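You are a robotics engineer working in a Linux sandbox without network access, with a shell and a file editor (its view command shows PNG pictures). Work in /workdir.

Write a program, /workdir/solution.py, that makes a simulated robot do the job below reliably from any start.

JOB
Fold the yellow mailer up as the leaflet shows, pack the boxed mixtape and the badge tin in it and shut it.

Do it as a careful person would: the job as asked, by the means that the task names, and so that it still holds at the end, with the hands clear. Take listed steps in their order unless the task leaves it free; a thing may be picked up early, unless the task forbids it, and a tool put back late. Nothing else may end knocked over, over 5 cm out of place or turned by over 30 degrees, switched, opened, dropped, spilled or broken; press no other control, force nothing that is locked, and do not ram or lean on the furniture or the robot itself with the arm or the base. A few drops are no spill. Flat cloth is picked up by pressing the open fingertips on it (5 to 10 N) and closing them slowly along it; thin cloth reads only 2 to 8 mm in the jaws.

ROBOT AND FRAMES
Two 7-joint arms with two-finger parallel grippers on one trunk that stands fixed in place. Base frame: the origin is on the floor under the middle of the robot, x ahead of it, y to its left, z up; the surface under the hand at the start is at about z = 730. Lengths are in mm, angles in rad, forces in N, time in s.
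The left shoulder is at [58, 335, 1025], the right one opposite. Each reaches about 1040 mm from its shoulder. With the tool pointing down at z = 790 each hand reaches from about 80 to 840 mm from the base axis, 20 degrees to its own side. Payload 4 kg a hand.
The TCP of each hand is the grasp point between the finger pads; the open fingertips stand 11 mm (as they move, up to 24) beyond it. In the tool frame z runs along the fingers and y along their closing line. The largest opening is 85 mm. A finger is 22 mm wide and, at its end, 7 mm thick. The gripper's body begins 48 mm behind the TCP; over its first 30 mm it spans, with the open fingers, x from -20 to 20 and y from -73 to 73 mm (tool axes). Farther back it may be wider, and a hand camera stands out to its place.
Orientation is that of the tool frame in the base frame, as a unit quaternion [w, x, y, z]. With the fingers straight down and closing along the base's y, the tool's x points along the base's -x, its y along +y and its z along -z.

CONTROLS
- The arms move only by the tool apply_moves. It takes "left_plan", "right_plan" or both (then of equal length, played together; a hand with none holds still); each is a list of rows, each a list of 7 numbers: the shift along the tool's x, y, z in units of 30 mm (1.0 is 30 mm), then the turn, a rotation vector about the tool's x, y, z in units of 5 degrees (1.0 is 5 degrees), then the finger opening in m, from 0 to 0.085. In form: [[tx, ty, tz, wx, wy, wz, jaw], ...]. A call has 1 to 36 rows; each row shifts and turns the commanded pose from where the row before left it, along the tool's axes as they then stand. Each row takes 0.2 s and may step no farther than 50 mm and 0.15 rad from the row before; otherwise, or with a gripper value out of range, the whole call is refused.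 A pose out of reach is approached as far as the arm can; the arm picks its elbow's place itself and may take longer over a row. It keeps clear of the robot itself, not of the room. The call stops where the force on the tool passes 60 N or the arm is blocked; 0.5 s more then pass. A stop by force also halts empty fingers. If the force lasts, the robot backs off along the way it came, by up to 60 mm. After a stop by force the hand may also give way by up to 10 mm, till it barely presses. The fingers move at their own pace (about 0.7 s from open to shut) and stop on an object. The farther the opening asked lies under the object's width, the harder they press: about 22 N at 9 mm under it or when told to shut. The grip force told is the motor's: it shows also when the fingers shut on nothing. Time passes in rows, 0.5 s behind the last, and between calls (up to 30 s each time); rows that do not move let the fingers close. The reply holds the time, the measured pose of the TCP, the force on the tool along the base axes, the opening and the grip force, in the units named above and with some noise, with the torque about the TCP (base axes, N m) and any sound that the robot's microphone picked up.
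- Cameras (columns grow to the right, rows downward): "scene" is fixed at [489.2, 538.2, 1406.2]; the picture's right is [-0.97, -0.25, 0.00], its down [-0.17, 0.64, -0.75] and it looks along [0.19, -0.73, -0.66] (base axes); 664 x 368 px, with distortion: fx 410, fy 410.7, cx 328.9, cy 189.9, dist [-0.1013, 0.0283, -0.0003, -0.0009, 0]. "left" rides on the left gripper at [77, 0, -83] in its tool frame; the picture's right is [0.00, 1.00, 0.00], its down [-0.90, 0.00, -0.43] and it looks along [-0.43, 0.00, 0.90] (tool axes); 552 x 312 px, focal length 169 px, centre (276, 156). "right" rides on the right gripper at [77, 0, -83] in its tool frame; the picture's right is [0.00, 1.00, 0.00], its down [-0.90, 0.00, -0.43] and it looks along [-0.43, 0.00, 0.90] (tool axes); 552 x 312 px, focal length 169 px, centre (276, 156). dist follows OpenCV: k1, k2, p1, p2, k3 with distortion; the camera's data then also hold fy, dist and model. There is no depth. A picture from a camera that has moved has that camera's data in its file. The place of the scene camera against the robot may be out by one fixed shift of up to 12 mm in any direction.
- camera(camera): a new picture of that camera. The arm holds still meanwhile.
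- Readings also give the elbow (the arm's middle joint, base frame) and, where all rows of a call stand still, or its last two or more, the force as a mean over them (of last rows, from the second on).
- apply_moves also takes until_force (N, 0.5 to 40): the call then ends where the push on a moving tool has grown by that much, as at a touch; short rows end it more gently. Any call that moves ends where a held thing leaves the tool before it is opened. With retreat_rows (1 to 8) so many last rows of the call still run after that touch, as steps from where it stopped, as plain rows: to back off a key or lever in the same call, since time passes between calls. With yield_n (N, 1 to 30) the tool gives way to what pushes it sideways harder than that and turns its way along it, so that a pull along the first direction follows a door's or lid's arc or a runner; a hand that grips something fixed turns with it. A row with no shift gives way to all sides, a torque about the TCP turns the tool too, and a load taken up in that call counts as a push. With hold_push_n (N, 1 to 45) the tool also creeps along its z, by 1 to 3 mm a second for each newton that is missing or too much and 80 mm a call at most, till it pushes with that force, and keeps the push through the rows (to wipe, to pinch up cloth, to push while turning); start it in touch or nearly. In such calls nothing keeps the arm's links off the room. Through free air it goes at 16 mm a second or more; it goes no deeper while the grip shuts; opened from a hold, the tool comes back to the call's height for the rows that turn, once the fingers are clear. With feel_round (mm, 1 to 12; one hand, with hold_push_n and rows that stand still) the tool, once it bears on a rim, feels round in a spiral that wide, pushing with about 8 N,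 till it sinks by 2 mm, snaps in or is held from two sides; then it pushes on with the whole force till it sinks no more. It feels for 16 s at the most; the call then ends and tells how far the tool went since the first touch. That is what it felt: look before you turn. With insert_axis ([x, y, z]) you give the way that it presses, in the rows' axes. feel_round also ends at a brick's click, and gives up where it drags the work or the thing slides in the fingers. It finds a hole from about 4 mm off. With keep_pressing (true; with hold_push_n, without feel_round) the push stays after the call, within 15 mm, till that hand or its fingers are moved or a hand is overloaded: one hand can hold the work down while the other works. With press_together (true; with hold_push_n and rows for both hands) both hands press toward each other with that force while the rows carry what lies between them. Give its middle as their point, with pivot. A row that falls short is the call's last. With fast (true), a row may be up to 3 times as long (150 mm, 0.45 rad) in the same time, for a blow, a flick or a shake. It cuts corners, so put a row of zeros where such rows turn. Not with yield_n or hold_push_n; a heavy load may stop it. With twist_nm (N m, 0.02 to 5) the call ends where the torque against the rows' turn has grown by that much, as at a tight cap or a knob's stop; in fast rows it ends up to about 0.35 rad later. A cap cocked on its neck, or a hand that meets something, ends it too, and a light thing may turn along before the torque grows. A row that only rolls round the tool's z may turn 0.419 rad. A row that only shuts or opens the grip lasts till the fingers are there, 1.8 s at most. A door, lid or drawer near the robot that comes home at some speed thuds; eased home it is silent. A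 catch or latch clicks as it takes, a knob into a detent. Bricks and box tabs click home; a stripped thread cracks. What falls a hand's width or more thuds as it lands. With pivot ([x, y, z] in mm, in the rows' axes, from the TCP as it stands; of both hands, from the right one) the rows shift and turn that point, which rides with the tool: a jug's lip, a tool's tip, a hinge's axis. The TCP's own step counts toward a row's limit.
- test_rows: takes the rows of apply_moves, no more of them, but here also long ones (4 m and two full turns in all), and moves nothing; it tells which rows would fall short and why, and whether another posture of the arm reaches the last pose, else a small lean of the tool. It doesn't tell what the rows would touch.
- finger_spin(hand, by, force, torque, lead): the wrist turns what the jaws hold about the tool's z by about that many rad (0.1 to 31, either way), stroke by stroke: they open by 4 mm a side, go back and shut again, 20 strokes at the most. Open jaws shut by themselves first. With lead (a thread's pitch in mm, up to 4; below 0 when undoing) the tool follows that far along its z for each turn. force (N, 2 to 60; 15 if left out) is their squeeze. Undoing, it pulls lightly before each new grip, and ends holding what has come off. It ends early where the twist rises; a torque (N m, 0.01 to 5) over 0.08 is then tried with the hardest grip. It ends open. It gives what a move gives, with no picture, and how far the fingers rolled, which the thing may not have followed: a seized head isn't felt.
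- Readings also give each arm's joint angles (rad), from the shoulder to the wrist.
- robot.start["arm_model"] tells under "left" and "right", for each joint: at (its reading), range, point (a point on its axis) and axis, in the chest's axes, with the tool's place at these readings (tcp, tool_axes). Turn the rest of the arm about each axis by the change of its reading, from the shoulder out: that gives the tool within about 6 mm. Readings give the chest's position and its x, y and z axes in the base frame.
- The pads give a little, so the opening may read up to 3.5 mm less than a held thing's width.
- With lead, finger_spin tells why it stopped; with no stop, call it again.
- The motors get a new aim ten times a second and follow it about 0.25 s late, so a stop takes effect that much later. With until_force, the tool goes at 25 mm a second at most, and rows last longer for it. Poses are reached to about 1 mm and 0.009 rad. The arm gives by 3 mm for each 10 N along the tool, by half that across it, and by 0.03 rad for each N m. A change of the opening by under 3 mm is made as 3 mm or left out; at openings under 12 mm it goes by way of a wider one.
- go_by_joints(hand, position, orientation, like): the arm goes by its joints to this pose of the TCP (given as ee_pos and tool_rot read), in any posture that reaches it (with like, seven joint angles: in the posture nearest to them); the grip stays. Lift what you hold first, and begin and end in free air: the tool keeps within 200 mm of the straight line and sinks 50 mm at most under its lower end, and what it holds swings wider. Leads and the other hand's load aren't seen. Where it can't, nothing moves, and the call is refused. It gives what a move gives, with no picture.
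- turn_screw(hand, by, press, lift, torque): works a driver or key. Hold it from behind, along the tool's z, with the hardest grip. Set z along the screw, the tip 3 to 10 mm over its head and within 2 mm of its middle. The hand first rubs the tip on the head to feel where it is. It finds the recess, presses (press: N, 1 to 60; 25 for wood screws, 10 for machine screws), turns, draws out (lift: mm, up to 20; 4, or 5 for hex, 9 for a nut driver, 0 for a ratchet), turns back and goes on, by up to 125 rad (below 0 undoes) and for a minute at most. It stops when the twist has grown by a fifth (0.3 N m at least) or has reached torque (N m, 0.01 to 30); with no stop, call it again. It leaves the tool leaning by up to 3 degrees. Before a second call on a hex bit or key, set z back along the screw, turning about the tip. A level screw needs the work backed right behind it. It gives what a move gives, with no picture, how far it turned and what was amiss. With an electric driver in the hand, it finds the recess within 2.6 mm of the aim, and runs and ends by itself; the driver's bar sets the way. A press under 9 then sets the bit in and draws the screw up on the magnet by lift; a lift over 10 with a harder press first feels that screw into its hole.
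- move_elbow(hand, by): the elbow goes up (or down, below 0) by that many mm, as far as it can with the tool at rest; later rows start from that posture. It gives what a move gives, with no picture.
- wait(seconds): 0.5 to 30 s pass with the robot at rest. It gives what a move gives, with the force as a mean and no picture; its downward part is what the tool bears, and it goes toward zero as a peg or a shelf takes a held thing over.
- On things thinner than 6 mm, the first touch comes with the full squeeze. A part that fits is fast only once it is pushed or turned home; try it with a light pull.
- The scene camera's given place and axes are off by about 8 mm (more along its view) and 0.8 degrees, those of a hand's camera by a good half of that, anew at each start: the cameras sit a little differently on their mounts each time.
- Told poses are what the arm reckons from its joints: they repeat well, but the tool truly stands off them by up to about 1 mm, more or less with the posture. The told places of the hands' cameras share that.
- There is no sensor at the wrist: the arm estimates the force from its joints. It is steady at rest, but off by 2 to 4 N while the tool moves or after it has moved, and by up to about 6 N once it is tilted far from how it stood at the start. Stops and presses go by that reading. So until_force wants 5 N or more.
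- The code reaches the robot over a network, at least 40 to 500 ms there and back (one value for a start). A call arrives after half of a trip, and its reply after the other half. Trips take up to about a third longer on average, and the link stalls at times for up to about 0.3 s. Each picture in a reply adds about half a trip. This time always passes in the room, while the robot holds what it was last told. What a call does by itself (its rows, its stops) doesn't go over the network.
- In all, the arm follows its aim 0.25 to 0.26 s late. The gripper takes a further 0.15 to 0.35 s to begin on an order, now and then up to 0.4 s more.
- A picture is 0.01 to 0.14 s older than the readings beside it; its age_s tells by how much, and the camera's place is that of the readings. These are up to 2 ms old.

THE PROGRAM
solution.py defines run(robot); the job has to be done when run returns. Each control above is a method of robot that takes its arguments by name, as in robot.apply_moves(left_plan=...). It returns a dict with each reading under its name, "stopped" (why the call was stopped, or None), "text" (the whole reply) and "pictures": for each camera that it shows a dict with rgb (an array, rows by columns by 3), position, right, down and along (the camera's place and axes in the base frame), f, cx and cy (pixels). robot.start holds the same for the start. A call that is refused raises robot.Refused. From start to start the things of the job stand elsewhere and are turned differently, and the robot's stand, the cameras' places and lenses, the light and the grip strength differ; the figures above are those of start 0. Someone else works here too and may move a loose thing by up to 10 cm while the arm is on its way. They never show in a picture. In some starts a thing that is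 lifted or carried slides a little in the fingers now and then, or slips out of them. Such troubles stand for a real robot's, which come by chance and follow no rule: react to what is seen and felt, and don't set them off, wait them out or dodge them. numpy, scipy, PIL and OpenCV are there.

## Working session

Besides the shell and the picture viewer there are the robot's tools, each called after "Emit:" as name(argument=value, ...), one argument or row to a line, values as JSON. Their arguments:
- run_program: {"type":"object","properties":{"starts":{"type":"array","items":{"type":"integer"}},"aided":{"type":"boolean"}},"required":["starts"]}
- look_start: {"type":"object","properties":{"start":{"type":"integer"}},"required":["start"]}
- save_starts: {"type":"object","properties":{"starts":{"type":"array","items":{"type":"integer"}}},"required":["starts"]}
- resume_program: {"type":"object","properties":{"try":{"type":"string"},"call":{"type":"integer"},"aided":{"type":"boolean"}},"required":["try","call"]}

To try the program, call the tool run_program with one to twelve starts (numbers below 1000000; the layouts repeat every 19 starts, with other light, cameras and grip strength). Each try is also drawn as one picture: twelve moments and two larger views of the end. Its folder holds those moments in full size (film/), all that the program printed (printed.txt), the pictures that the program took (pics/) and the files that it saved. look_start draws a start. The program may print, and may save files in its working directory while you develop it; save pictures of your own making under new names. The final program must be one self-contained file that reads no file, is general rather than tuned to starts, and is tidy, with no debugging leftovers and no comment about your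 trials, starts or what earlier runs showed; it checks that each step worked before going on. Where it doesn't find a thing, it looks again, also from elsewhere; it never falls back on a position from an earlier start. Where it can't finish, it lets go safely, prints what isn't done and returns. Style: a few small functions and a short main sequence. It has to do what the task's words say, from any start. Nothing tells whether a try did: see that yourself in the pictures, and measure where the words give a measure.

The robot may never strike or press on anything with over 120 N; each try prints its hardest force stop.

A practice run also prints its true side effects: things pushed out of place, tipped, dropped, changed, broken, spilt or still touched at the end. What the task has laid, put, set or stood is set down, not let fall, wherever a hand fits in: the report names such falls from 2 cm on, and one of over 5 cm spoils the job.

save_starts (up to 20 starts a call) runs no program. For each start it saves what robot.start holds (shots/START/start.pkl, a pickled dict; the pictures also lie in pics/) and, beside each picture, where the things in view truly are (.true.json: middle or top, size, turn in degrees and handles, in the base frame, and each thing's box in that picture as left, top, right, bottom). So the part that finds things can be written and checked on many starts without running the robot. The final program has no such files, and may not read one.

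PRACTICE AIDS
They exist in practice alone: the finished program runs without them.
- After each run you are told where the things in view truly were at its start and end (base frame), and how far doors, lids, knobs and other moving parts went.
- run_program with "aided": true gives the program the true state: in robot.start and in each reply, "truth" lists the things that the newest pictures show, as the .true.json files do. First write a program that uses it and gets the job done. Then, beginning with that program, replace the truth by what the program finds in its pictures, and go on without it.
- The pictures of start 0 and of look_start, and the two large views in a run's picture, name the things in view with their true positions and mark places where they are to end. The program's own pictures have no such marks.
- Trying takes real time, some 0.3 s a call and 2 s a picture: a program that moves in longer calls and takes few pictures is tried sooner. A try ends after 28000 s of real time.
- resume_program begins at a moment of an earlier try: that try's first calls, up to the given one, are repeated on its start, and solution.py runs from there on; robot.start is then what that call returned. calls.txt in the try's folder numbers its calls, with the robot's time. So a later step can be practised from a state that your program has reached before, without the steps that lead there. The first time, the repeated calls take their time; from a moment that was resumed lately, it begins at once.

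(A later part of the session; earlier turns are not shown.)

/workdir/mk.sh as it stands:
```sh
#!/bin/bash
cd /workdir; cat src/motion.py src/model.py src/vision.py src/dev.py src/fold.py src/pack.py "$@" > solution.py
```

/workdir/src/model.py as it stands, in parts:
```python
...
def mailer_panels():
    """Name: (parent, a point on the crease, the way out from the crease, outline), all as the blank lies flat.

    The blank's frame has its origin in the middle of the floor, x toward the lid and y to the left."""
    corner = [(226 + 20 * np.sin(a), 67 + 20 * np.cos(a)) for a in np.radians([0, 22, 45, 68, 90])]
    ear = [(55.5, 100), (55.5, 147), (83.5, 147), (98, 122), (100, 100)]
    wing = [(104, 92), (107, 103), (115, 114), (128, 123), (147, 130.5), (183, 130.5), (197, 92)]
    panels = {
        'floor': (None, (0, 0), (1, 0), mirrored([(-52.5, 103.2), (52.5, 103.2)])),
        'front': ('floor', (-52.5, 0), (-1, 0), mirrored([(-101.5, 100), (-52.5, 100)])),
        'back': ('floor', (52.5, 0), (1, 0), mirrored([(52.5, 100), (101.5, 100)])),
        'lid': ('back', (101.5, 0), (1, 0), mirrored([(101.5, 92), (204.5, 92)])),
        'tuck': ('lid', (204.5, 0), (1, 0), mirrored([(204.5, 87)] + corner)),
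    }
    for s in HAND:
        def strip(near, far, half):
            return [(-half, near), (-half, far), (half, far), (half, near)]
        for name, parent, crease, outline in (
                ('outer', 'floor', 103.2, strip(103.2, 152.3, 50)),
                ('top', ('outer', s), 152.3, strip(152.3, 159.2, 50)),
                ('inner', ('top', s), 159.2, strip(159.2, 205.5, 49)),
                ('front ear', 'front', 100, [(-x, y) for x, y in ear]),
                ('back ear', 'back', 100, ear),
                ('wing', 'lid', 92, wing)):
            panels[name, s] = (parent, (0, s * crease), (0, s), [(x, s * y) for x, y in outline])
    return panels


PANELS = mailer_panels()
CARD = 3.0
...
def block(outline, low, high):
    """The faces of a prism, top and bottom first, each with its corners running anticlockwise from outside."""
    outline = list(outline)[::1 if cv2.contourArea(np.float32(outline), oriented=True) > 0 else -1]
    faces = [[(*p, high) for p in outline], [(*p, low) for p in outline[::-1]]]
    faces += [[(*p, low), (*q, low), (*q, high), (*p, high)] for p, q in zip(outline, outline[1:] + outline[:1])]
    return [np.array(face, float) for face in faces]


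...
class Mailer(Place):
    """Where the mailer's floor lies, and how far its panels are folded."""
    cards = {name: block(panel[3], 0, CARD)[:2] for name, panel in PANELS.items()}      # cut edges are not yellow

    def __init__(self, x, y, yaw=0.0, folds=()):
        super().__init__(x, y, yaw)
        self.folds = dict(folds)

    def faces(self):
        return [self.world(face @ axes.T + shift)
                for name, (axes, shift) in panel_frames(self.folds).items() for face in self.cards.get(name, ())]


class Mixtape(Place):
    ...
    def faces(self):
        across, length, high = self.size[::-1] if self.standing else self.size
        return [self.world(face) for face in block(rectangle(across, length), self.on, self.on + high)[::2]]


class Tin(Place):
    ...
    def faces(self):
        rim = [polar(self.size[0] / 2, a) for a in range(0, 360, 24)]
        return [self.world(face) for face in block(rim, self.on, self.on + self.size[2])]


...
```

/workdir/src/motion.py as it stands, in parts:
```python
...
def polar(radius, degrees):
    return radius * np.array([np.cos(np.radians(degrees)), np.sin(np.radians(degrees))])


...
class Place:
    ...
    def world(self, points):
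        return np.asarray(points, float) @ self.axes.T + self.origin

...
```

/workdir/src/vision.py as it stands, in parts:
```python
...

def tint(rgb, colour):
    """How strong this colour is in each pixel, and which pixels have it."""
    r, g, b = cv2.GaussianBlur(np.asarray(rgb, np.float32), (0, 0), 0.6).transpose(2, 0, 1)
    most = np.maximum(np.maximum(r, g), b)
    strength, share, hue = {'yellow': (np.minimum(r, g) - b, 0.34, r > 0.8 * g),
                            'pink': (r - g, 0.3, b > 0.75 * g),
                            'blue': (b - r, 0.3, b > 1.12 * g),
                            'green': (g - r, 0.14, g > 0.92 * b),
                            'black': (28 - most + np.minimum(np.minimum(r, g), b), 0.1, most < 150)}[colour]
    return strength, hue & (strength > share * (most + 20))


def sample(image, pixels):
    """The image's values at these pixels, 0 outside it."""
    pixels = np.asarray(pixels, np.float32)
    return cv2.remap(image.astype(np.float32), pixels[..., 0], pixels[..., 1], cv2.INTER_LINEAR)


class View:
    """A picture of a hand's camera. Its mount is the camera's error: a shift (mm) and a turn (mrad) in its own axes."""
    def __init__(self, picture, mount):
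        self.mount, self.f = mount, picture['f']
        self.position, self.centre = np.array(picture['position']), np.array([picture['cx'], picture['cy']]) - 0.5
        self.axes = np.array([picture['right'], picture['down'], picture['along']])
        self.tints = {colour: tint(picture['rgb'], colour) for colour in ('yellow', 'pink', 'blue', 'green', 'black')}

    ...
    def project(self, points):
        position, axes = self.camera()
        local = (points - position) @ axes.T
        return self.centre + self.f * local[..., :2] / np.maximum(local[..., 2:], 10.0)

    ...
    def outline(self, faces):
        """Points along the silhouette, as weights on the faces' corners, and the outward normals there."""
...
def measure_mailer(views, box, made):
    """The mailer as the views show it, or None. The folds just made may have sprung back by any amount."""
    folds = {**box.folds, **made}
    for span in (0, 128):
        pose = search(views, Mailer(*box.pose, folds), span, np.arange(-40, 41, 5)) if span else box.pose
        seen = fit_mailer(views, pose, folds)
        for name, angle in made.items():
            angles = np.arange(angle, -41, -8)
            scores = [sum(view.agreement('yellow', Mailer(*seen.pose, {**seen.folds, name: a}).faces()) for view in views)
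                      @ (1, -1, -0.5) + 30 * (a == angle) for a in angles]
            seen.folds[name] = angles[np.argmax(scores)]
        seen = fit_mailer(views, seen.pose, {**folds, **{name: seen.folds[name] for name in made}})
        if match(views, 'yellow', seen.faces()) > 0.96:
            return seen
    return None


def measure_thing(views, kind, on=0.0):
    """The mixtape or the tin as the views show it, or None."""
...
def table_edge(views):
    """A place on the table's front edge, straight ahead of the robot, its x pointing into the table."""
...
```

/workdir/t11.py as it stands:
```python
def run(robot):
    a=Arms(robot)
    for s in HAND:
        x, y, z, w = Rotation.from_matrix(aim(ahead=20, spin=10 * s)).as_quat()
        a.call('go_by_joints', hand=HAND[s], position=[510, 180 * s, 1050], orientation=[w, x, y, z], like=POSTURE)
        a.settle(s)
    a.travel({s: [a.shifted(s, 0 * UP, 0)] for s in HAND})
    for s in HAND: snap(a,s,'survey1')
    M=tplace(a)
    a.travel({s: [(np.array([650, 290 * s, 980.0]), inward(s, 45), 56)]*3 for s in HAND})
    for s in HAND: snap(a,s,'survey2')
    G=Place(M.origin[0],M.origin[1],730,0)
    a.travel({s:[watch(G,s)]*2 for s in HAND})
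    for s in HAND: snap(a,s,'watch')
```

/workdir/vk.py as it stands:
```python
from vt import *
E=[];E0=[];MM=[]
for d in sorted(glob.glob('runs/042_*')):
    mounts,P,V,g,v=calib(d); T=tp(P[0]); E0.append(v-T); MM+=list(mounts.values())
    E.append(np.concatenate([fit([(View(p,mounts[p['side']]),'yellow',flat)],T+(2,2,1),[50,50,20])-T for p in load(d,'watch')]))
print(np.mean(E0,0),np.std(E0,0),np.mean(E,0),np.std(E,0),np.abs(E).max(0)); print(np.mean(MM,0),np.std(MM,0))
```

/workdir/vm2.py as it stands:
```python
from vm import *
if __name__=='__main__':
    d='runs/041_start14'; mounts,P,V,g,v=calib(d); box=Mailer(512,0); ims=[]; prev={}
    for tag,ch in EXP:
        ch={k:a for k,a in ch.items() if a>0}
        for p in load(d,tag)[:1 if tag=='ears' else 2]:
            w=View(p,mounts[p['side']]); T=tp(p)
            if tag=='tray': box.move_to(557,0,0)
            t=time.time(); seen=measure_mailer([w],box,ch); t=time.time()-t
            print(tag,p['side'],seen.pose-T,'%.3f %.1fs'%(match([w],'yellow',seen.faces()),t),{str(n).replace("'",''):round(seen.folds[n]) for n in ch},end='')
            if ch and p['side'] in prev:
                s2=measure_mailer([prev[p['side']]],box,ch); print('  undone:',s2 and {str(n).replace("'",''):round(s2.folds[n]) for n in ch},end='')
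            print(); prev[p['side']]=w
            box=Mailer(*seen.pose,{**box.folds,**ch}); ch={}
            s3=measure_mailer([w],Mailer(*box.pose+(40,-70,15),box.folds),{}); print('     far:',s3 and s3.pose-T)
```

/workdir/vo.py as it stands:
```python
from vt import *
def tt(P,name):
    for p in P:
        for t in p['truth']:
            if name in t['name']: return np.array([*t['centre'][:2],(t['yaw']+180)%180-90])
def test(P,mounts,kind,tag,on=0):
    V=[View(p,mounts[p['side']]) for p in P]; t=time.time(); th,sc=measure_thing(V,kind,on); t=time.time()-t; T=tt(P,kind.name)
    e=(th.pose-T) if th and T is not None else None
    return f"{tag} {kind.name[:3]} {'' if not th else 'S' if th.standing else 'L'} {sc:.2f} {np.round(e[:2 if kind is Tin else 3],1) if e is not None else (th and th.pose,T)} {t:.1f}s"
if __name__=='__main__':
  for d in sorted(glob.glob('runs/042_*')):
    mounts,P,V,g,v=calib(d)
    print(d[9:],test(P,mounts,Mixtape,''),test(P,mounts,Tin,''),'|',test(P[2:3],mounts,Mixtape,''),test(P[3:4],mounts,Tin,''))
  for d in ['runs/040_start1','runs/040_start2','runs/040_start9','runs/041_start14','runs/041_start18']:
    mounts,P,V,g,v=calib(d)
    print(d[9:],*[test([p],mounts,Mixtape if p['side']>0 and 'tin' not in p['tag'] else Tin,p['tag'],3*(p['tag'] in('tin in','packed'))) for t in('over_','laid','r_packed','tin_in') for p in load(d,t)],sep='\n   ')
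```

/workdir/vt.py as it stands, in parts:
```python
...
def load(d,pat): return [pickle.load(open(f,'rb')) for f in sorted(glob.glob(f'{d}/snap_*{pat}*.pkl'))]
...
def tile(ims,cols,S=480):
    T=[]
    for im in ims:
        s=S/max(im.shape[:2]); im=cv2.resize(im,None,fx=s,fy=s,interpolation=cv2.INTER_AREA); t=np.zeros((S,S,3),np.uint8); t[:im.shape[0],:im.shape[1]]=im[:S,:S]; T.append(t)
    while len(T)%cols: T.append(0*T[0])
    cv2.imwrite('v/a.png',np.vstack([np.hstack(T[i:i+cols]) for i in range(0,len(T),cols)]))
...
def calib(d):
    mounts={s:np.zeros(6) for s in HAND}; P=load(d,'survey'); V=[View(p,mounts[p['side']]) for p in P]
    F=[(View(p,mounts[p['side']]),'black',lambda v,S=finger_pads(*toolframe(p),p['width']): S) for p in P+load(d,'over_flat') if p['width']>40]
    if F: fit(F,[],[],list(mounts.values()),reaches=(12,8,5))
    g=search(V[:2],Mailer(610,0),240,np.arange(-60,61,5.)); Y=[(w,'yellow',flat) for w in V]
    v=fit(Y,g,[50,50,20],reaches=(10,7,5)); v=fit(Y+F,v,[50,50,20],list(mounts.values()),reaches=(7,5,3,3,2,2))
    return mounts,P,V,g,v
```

View /workdir/v/a.png

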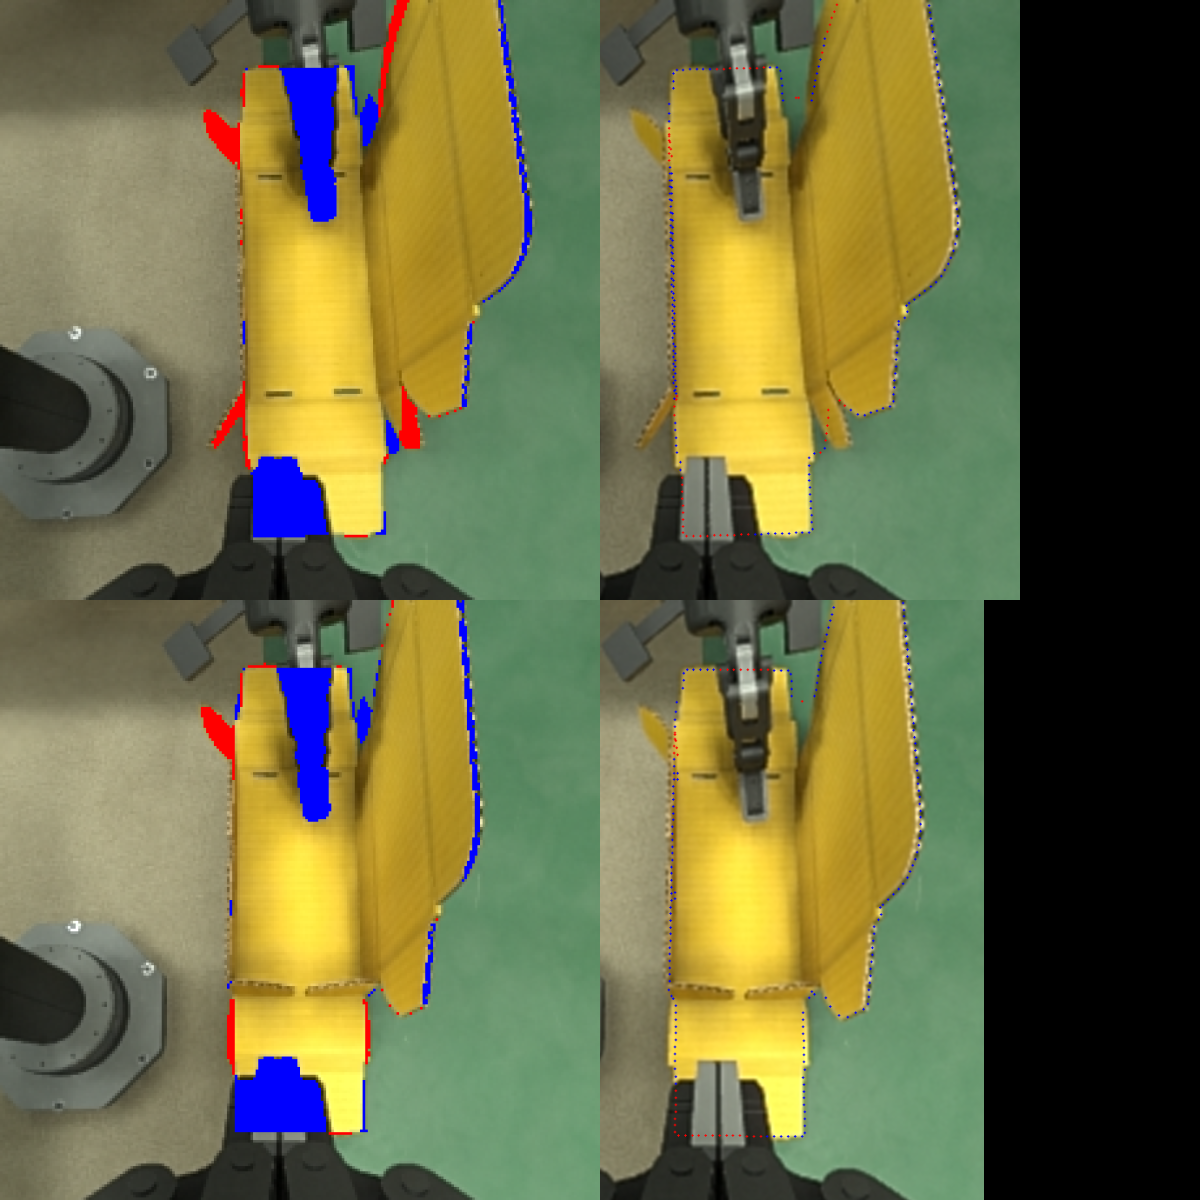

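```bash
cd /workdir && python3 - <<'E'
s=open('src/vision.py').read()
a=s.index('def tint'); b=s.index('def sample')
s=s[:a]+'''def tints(rgb):
    """For each colour: how strong it is in each pixel, and which pixels have it. Blue takes in the tin's white glare."""
    r, g, b = cv2.GaussianBlur(np.asarray(rgb, np.float32), (0, 0), 0.6).transpose(2, 0, 1)
    least, most = np.min([r, g, b], 0), np.max([r, g, b], 0)
    strength = {'yellow': np.minimum(r, g) - b, 'pink': r - g, 'green': g - r, 'blue': b - np.maximum(r, g),
                'black': least - most}
    limit = {'yellow': 0.34 * most + 7, 'pink': 0.3 * most + 6, 'green': 0.14 * most + 3, 'blue': 27 - 0.12 * b,
             'black': 0.1 * most - 26}
    hue = {'yellow': r > 0.8 * g, 'pink': b > 0.75 * g, 'green': g > 0.92 * b, 'blue': b > 0, 'black': most < 150}
    return {colour: (strength[colour], hue[colour] & (strength[colour] > limit[colour])) for colour in strength}


'''+s[b:]
s=s.replace("""{colour: tint(picture['rgb'], colour) for colour in ('yellow', 'pink', 'blue', 'green', 'black')}""","tints(picture['rgb'])")
s=s.replace("seen.faces()) > 0.96","seen.faces()) > 0.93")
open('src/vision.py','w').write(s)
s=open('src/model.py').read()
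s=s.replace("strip(103.2, 152.3, 50)","strip(103.2, 152.3, 52.5)")
open('src/model.py','w').write(s)
E
./mk.sh t11.py; python3 vk.py; python3 vm2.py | grep -v far; cat > vz2.py <<'E'
from vt import *
from vo import tt
ims=[]
def one(p,w,on=0):
    T=tt([p],'tin'); 
    if T is None: return
    t=Tin(*T,on=on); th,sc=measure_thing([w],Tin,on); k=6; u=w.project(t.world((0,0,10))).astype(int); r=28
    if min(u)<r or u[1]>312-r: return
    im=cv2.resize(np.array(p['rgb'])[:,:,::-1],None,fx=k,fy=k,interpolation=cv2.INTER_CUBIC)
    m=cv2.resize(w.tints['blue'][1].astype(np.uint8),None,fx=k,fy=k,interpolation=0); cv2.drawContours(im,cv2.findContours(m,cv2.RETR_LIST,1)[0],-1,(255,255,0),1)
    wt,n=w.outline(t.faces())
    for q in wt@w.project(np.vstack(t.faces())): cv2.circle(im,tuple(np.round((q+.5)*k-.5).astype(int)),2,(0,0,255),-1)
    c=im[(u[1]-r)*k:(u[1]+r)*k,(u[0]-r)*k:(u[0]+r)*k].copy(); cv2.putText(c,'%.2f %s'%(sc,th and np.round(th.pose-T,1)[:2]),(3,22),0,.8,(255,0,255),2); ims.append(c)
d='runs/041_start14'; mounts,P,V,g,v=calib(d)
for t in('r_over_flat','r_packed','tin_in'):
    for p in load(d,t): one(p,View(p,mounts[p['side']]),0 if 'over' in t else 3)
for d in sorted(glob.glob('runs/042_*'))[:9]:
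    mounts,P,V,g,v=calib(d); one(P[1],V[1]); one(P[3],V[3])
tile(ims[:20],5,260)
E
python3 vz2.py
```

```text
[0.37 0.61 0.05] [0.6  0.78 0.16] [ 0.29  0.74  0.18  0.45 -0.07 -0.11] [0.49 0.67 0.19 0.66 0.59 0.18] [1.46 2.3  0.51 1.55 1.21 0.41]
[-1.28 -1.49  3.06 -2.95 -2.13  0.7 ] [2.53 2.83 4.09 3.87 5.42 5.45]
slid 1 [0.46 0.68 0.24] 0.999 0.1s {}
slid -1 [ 0.73  0.52 -0.15] 0.999 0.1s {}
back 1 [0.34 0.32 0.14] 0.988 0.1s {'back': 88}  undone: {'back': -1}
front -1 [ 6.35 -1.49  1.6 ] 0.965 0.1s {'front': 82}  undone: None
ears -1 [-2.51 -1.69  0.59] 0.989 0.2s {'(front ear, -1)': 88, '(back ear, -1)': 88}  undone: {'(front ear, -1)': -40, '(back ear, -1)': -24}
straight -1 [ 1.57 -0.25 -0.44] 0.984 0.1s {}
r_side -1 [ 1.42 -0.29 -0.32] 0.983 0.2s {'(outer, -1)': 90, '(top, -1)': 93, '(inner, -1)': 87}  undone: {'(outer, -1)': 2, '(top, -1)': -35, '(inner, -1)': 31}
swapped 1 [0.29 0.15 0.06] 0.983 0.1s {}
l_ears 1 [0.5  0.11 0.07] 0.995 0.2s {'(front ear, 1)': 0, '(back ear, 1)': 88}  undone: {'(front ear, 1)': -40, '(back ear, 1)': -24}
l_side 1 [ 1.95 -0.16 -0.16] 0.995 0.2s {'(outer, 1)': 90, '(top, 1)': 93, '(inner, 1)': 87}  undone: {'(outer, 1)': 2, '(top, 1)': -35, '(inner, 1)': 31}
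tray 1 [-2.58  0.19 -0.06] 0.995 0.1s {}
tape_in 1 [ 1.2   0.65 -0.31] 0.995 0.1s {}
tape_in -1 [-3.51  0.29 -0.01] 0.999 0.1s {}
tin_in 1 [-2.96  0.63  0.03] 0.996 0.1s {}
tin_in -1 [-2.8   1.27 -0.17] 0.998 0.1s {}
wing 1 [-3.47  0.44  0.28] 0.994 0.1s {'(wing, 1)': 90}  undone: {'(wing, 1)': -6}
tuck 1 [-3.53  0.3  -0.03] 0.996 0.1s {'(wing, -1)': 99, 'tuck': 71}  undone: {'(wing, -1)': -36, 'tuck': 0}
tuck -1 [-3.11  0.89  0.1 ] 0.998 0.1s {}
shut 1 [-1.49 -0.2   0.19] 0.998 0.1s {'lid': 90, 'tuck': 82}  undone: {'lid': 2, 'tuck': 82}
shut -1 [-1.86  0.19  0.22] 0.998 0.1s {}
```

View /workdir/v/a.png

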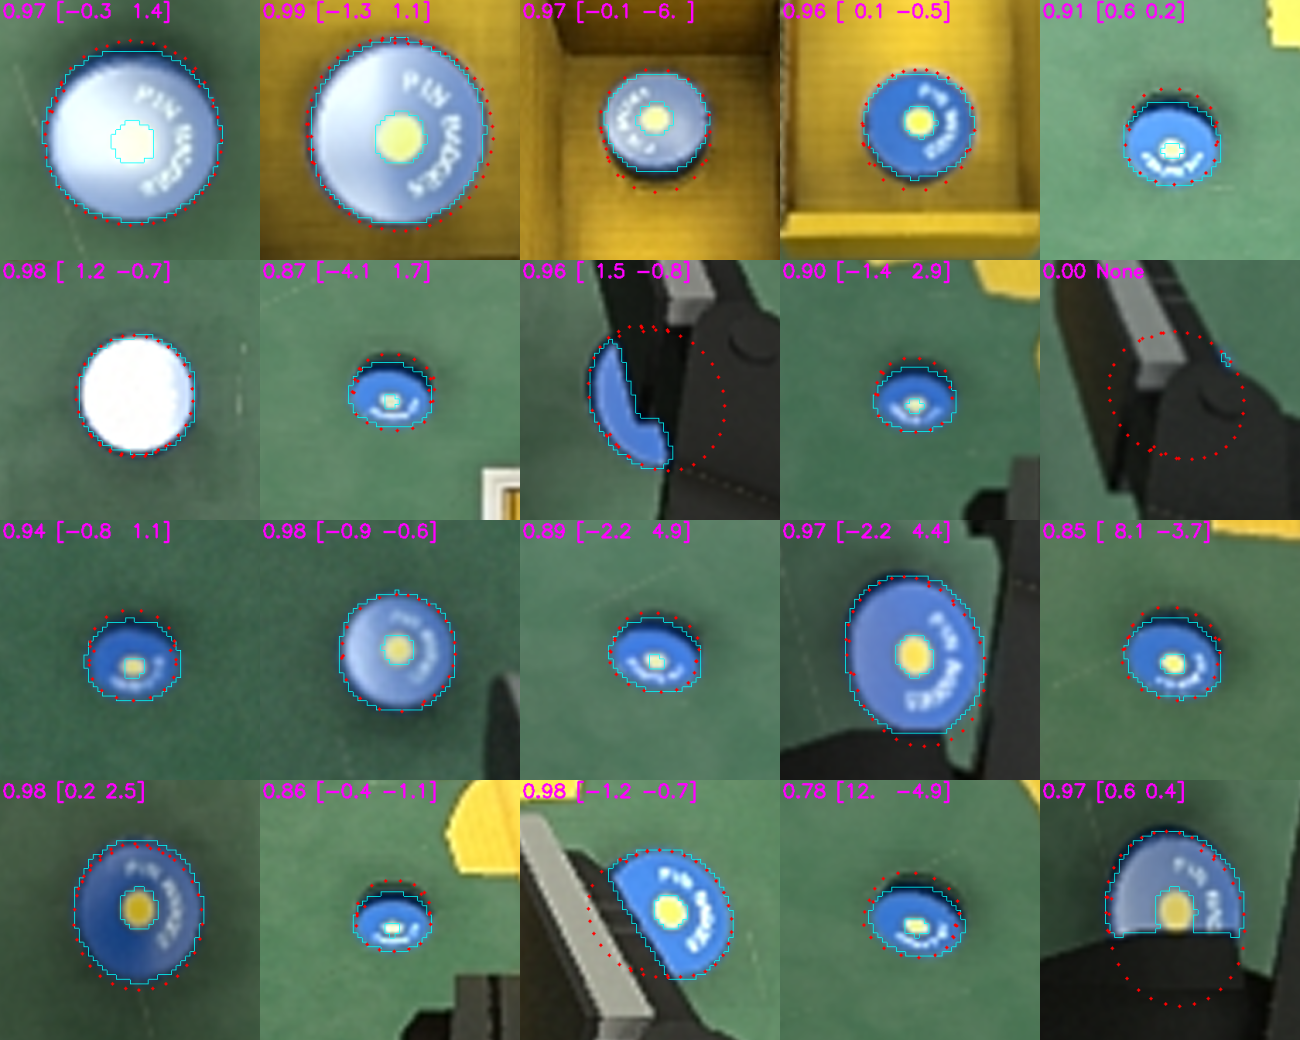

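```bash
cd /workdir && python3 - <<'E'
s=open('src/model.py').read()
s=s.replace("""        rim = [polar(self.size[0] / 2, a) for a in range(0, 360, 24)]
        return [self.world(face) for face in block(rim, self.on, self.on + self.size[2])]
""","""        return [self.world([(*polar(self.size[0] / 2, a), self.on + self.size[2]) for a in range(0, 360, 24)])]
""")
s=s.replace("block(panel[3], 0, CARD)[:2] for name, panel in PANELS.items()}      # cut edges are not yellow","block(panel[3], 0.4, CARD - 0.4)[:2] for name, panel in PANELS.items()}      # cut edges are not yellow")
open('src/model.py','w').write(s)
E
./mk.sh t11.py; python3 vk.py; cat > ve.py <<'E'
from vt import *
from vo import test
for d in sorted(glob.glob('runs/042_*')):
    mounts,P,V,g,v=calib(d); W=[View(p,mounts[p['side']]) for p in load(d,'watch')]
    f=lambda V:(lambda E:'%.1f/%.1f'%(E.origin[0],E.yaw) if E else None)(table_edge(V))
    print(d[9:],'survey2',f(V[2:]),f(V[2:3]),f(V[3:]),'survey1',f(V[:2]),'watch',f(W),test(P,mounts,Tin,''),test(P[1:2],mounts,Tin,''))
E
python3 ve.py
```

```text
[0.51 0.62 0.04] [0.57 0.69 0.16] [ 0.36  0.59  0.16  0.52  0.1  -0.09] [0.5  0.61 0.2  0.65 0.56 0.16] [1.49 1.96 0.49 1.69 1.43 0.39]
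[-1.16 -1.91  3.37 -2.17 -1.83  0.64] [2.63 2.48 4.07 3.92 5.18 5.35]
start20 survey2 488.0/0.2 488.3/0.2 487.7/0.1 survey1 483.9/0.2 watch 487.9/0.2  bad L 0.94 [0.8 1.5] 0.1s  bad L 0.96 [-1.4  1.5] 0.0s
start22 survey2 488.3/-0.1 488.5/0.0 487.9/-0.2 survey1 484.3/-0.2 watch 487.8/-0.1  bad L 0.91 [-2.6  3. ] 0.1s  bad L 0.95 [-6.4  2.5] 0.0s
start24 survey2 488.0/0.1 488.1/0.2 487.8/0.0 survey1 482.7/0.2 watch 487.2/0.1  bad L 0.88 [-1.7  4.7] 0.1s  bad L 0.94 [-4.6  3.6] 0.0s
start25 survey2 486.8/0.3 487.2/0.3 486.4/0.2 survey1 481.1/0.2 watch 486.6/0.2  bad L 0.89 [-1.3 -0.1] 0.1s  bad L 0.95 [-2.8  1.2] 0.0s
start26 survey2 487.0/-0.0 486.9/-0.0 487.1/-0.1 survey1 481.8/-0.0 watch 486.6/0.0  bad L 0.94 [-2.3  4.7] 0.1s  bad L 0.93 [-4.3  5.7] 0.0s
start27 survey2 489.2/-0.0 489.3/0.0 488.9/-0.1 survey1 483.3/-0.0 watch 488.4/-0.0  bad L 0.92 [-0.3  3.5] 0.1s  bad L 0.96 [-3.6  5.1] 0.0s
start29 survey2 488.5/-0.0 487.7/0.1 489.0/-0.0 survey1 484.0/0.1 watch 487.8/0.1  bad L 0.92 [-1.5  0.5] 0.1s  bad L 0.94 [-4.2  0.9] 0.0s
start30 survey2 488.7/0.1 488.4/0.2 488.8/-0.0 survey1 484.4/0.2 watch 487.8/0.1  bad L 0.94 [0.  3.8] 0.1s  bad L 0.95 [-1.5  4.4] 0.0s
start31 survey2 488.5/-0.3 488.4/-0.4 488.6/-0.3 survey1 485.0/-0.4 watch 488.4/-0.4  bad L 0.92 [-3.9  4.9] 0.1s  bad L 0.94 [-6.1  3.1] 0.0s
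start32 survey2 487.6/0.2 487.7/0.3 487.4/0.1 survey1 482.0/0.2 watch 487.3/0.2  bad L 0.92 [-1.3  2.1] 0.1s  bad L 0.94 [-2.9  1.4] 0.0s
start35 survey2 488.4/-0.1 488.0/0.0 488.6/-0.1 survey1 484.4/0.1 watch 487.9/-0.1  bad L 0.93 [-1.3  2.5] 0.1s  bad L 0.94 [-4.   2.6] 0.0s
start36 survey2 488.3/0.1 487.5/0.2 488.9/0.2 survey1 484.0/0.4 watch 487.7/0.2  bad L 0.95 [0.7 2.9] 0.1s  bad L 0.96 [-0.8  3.5] 0.0s
```

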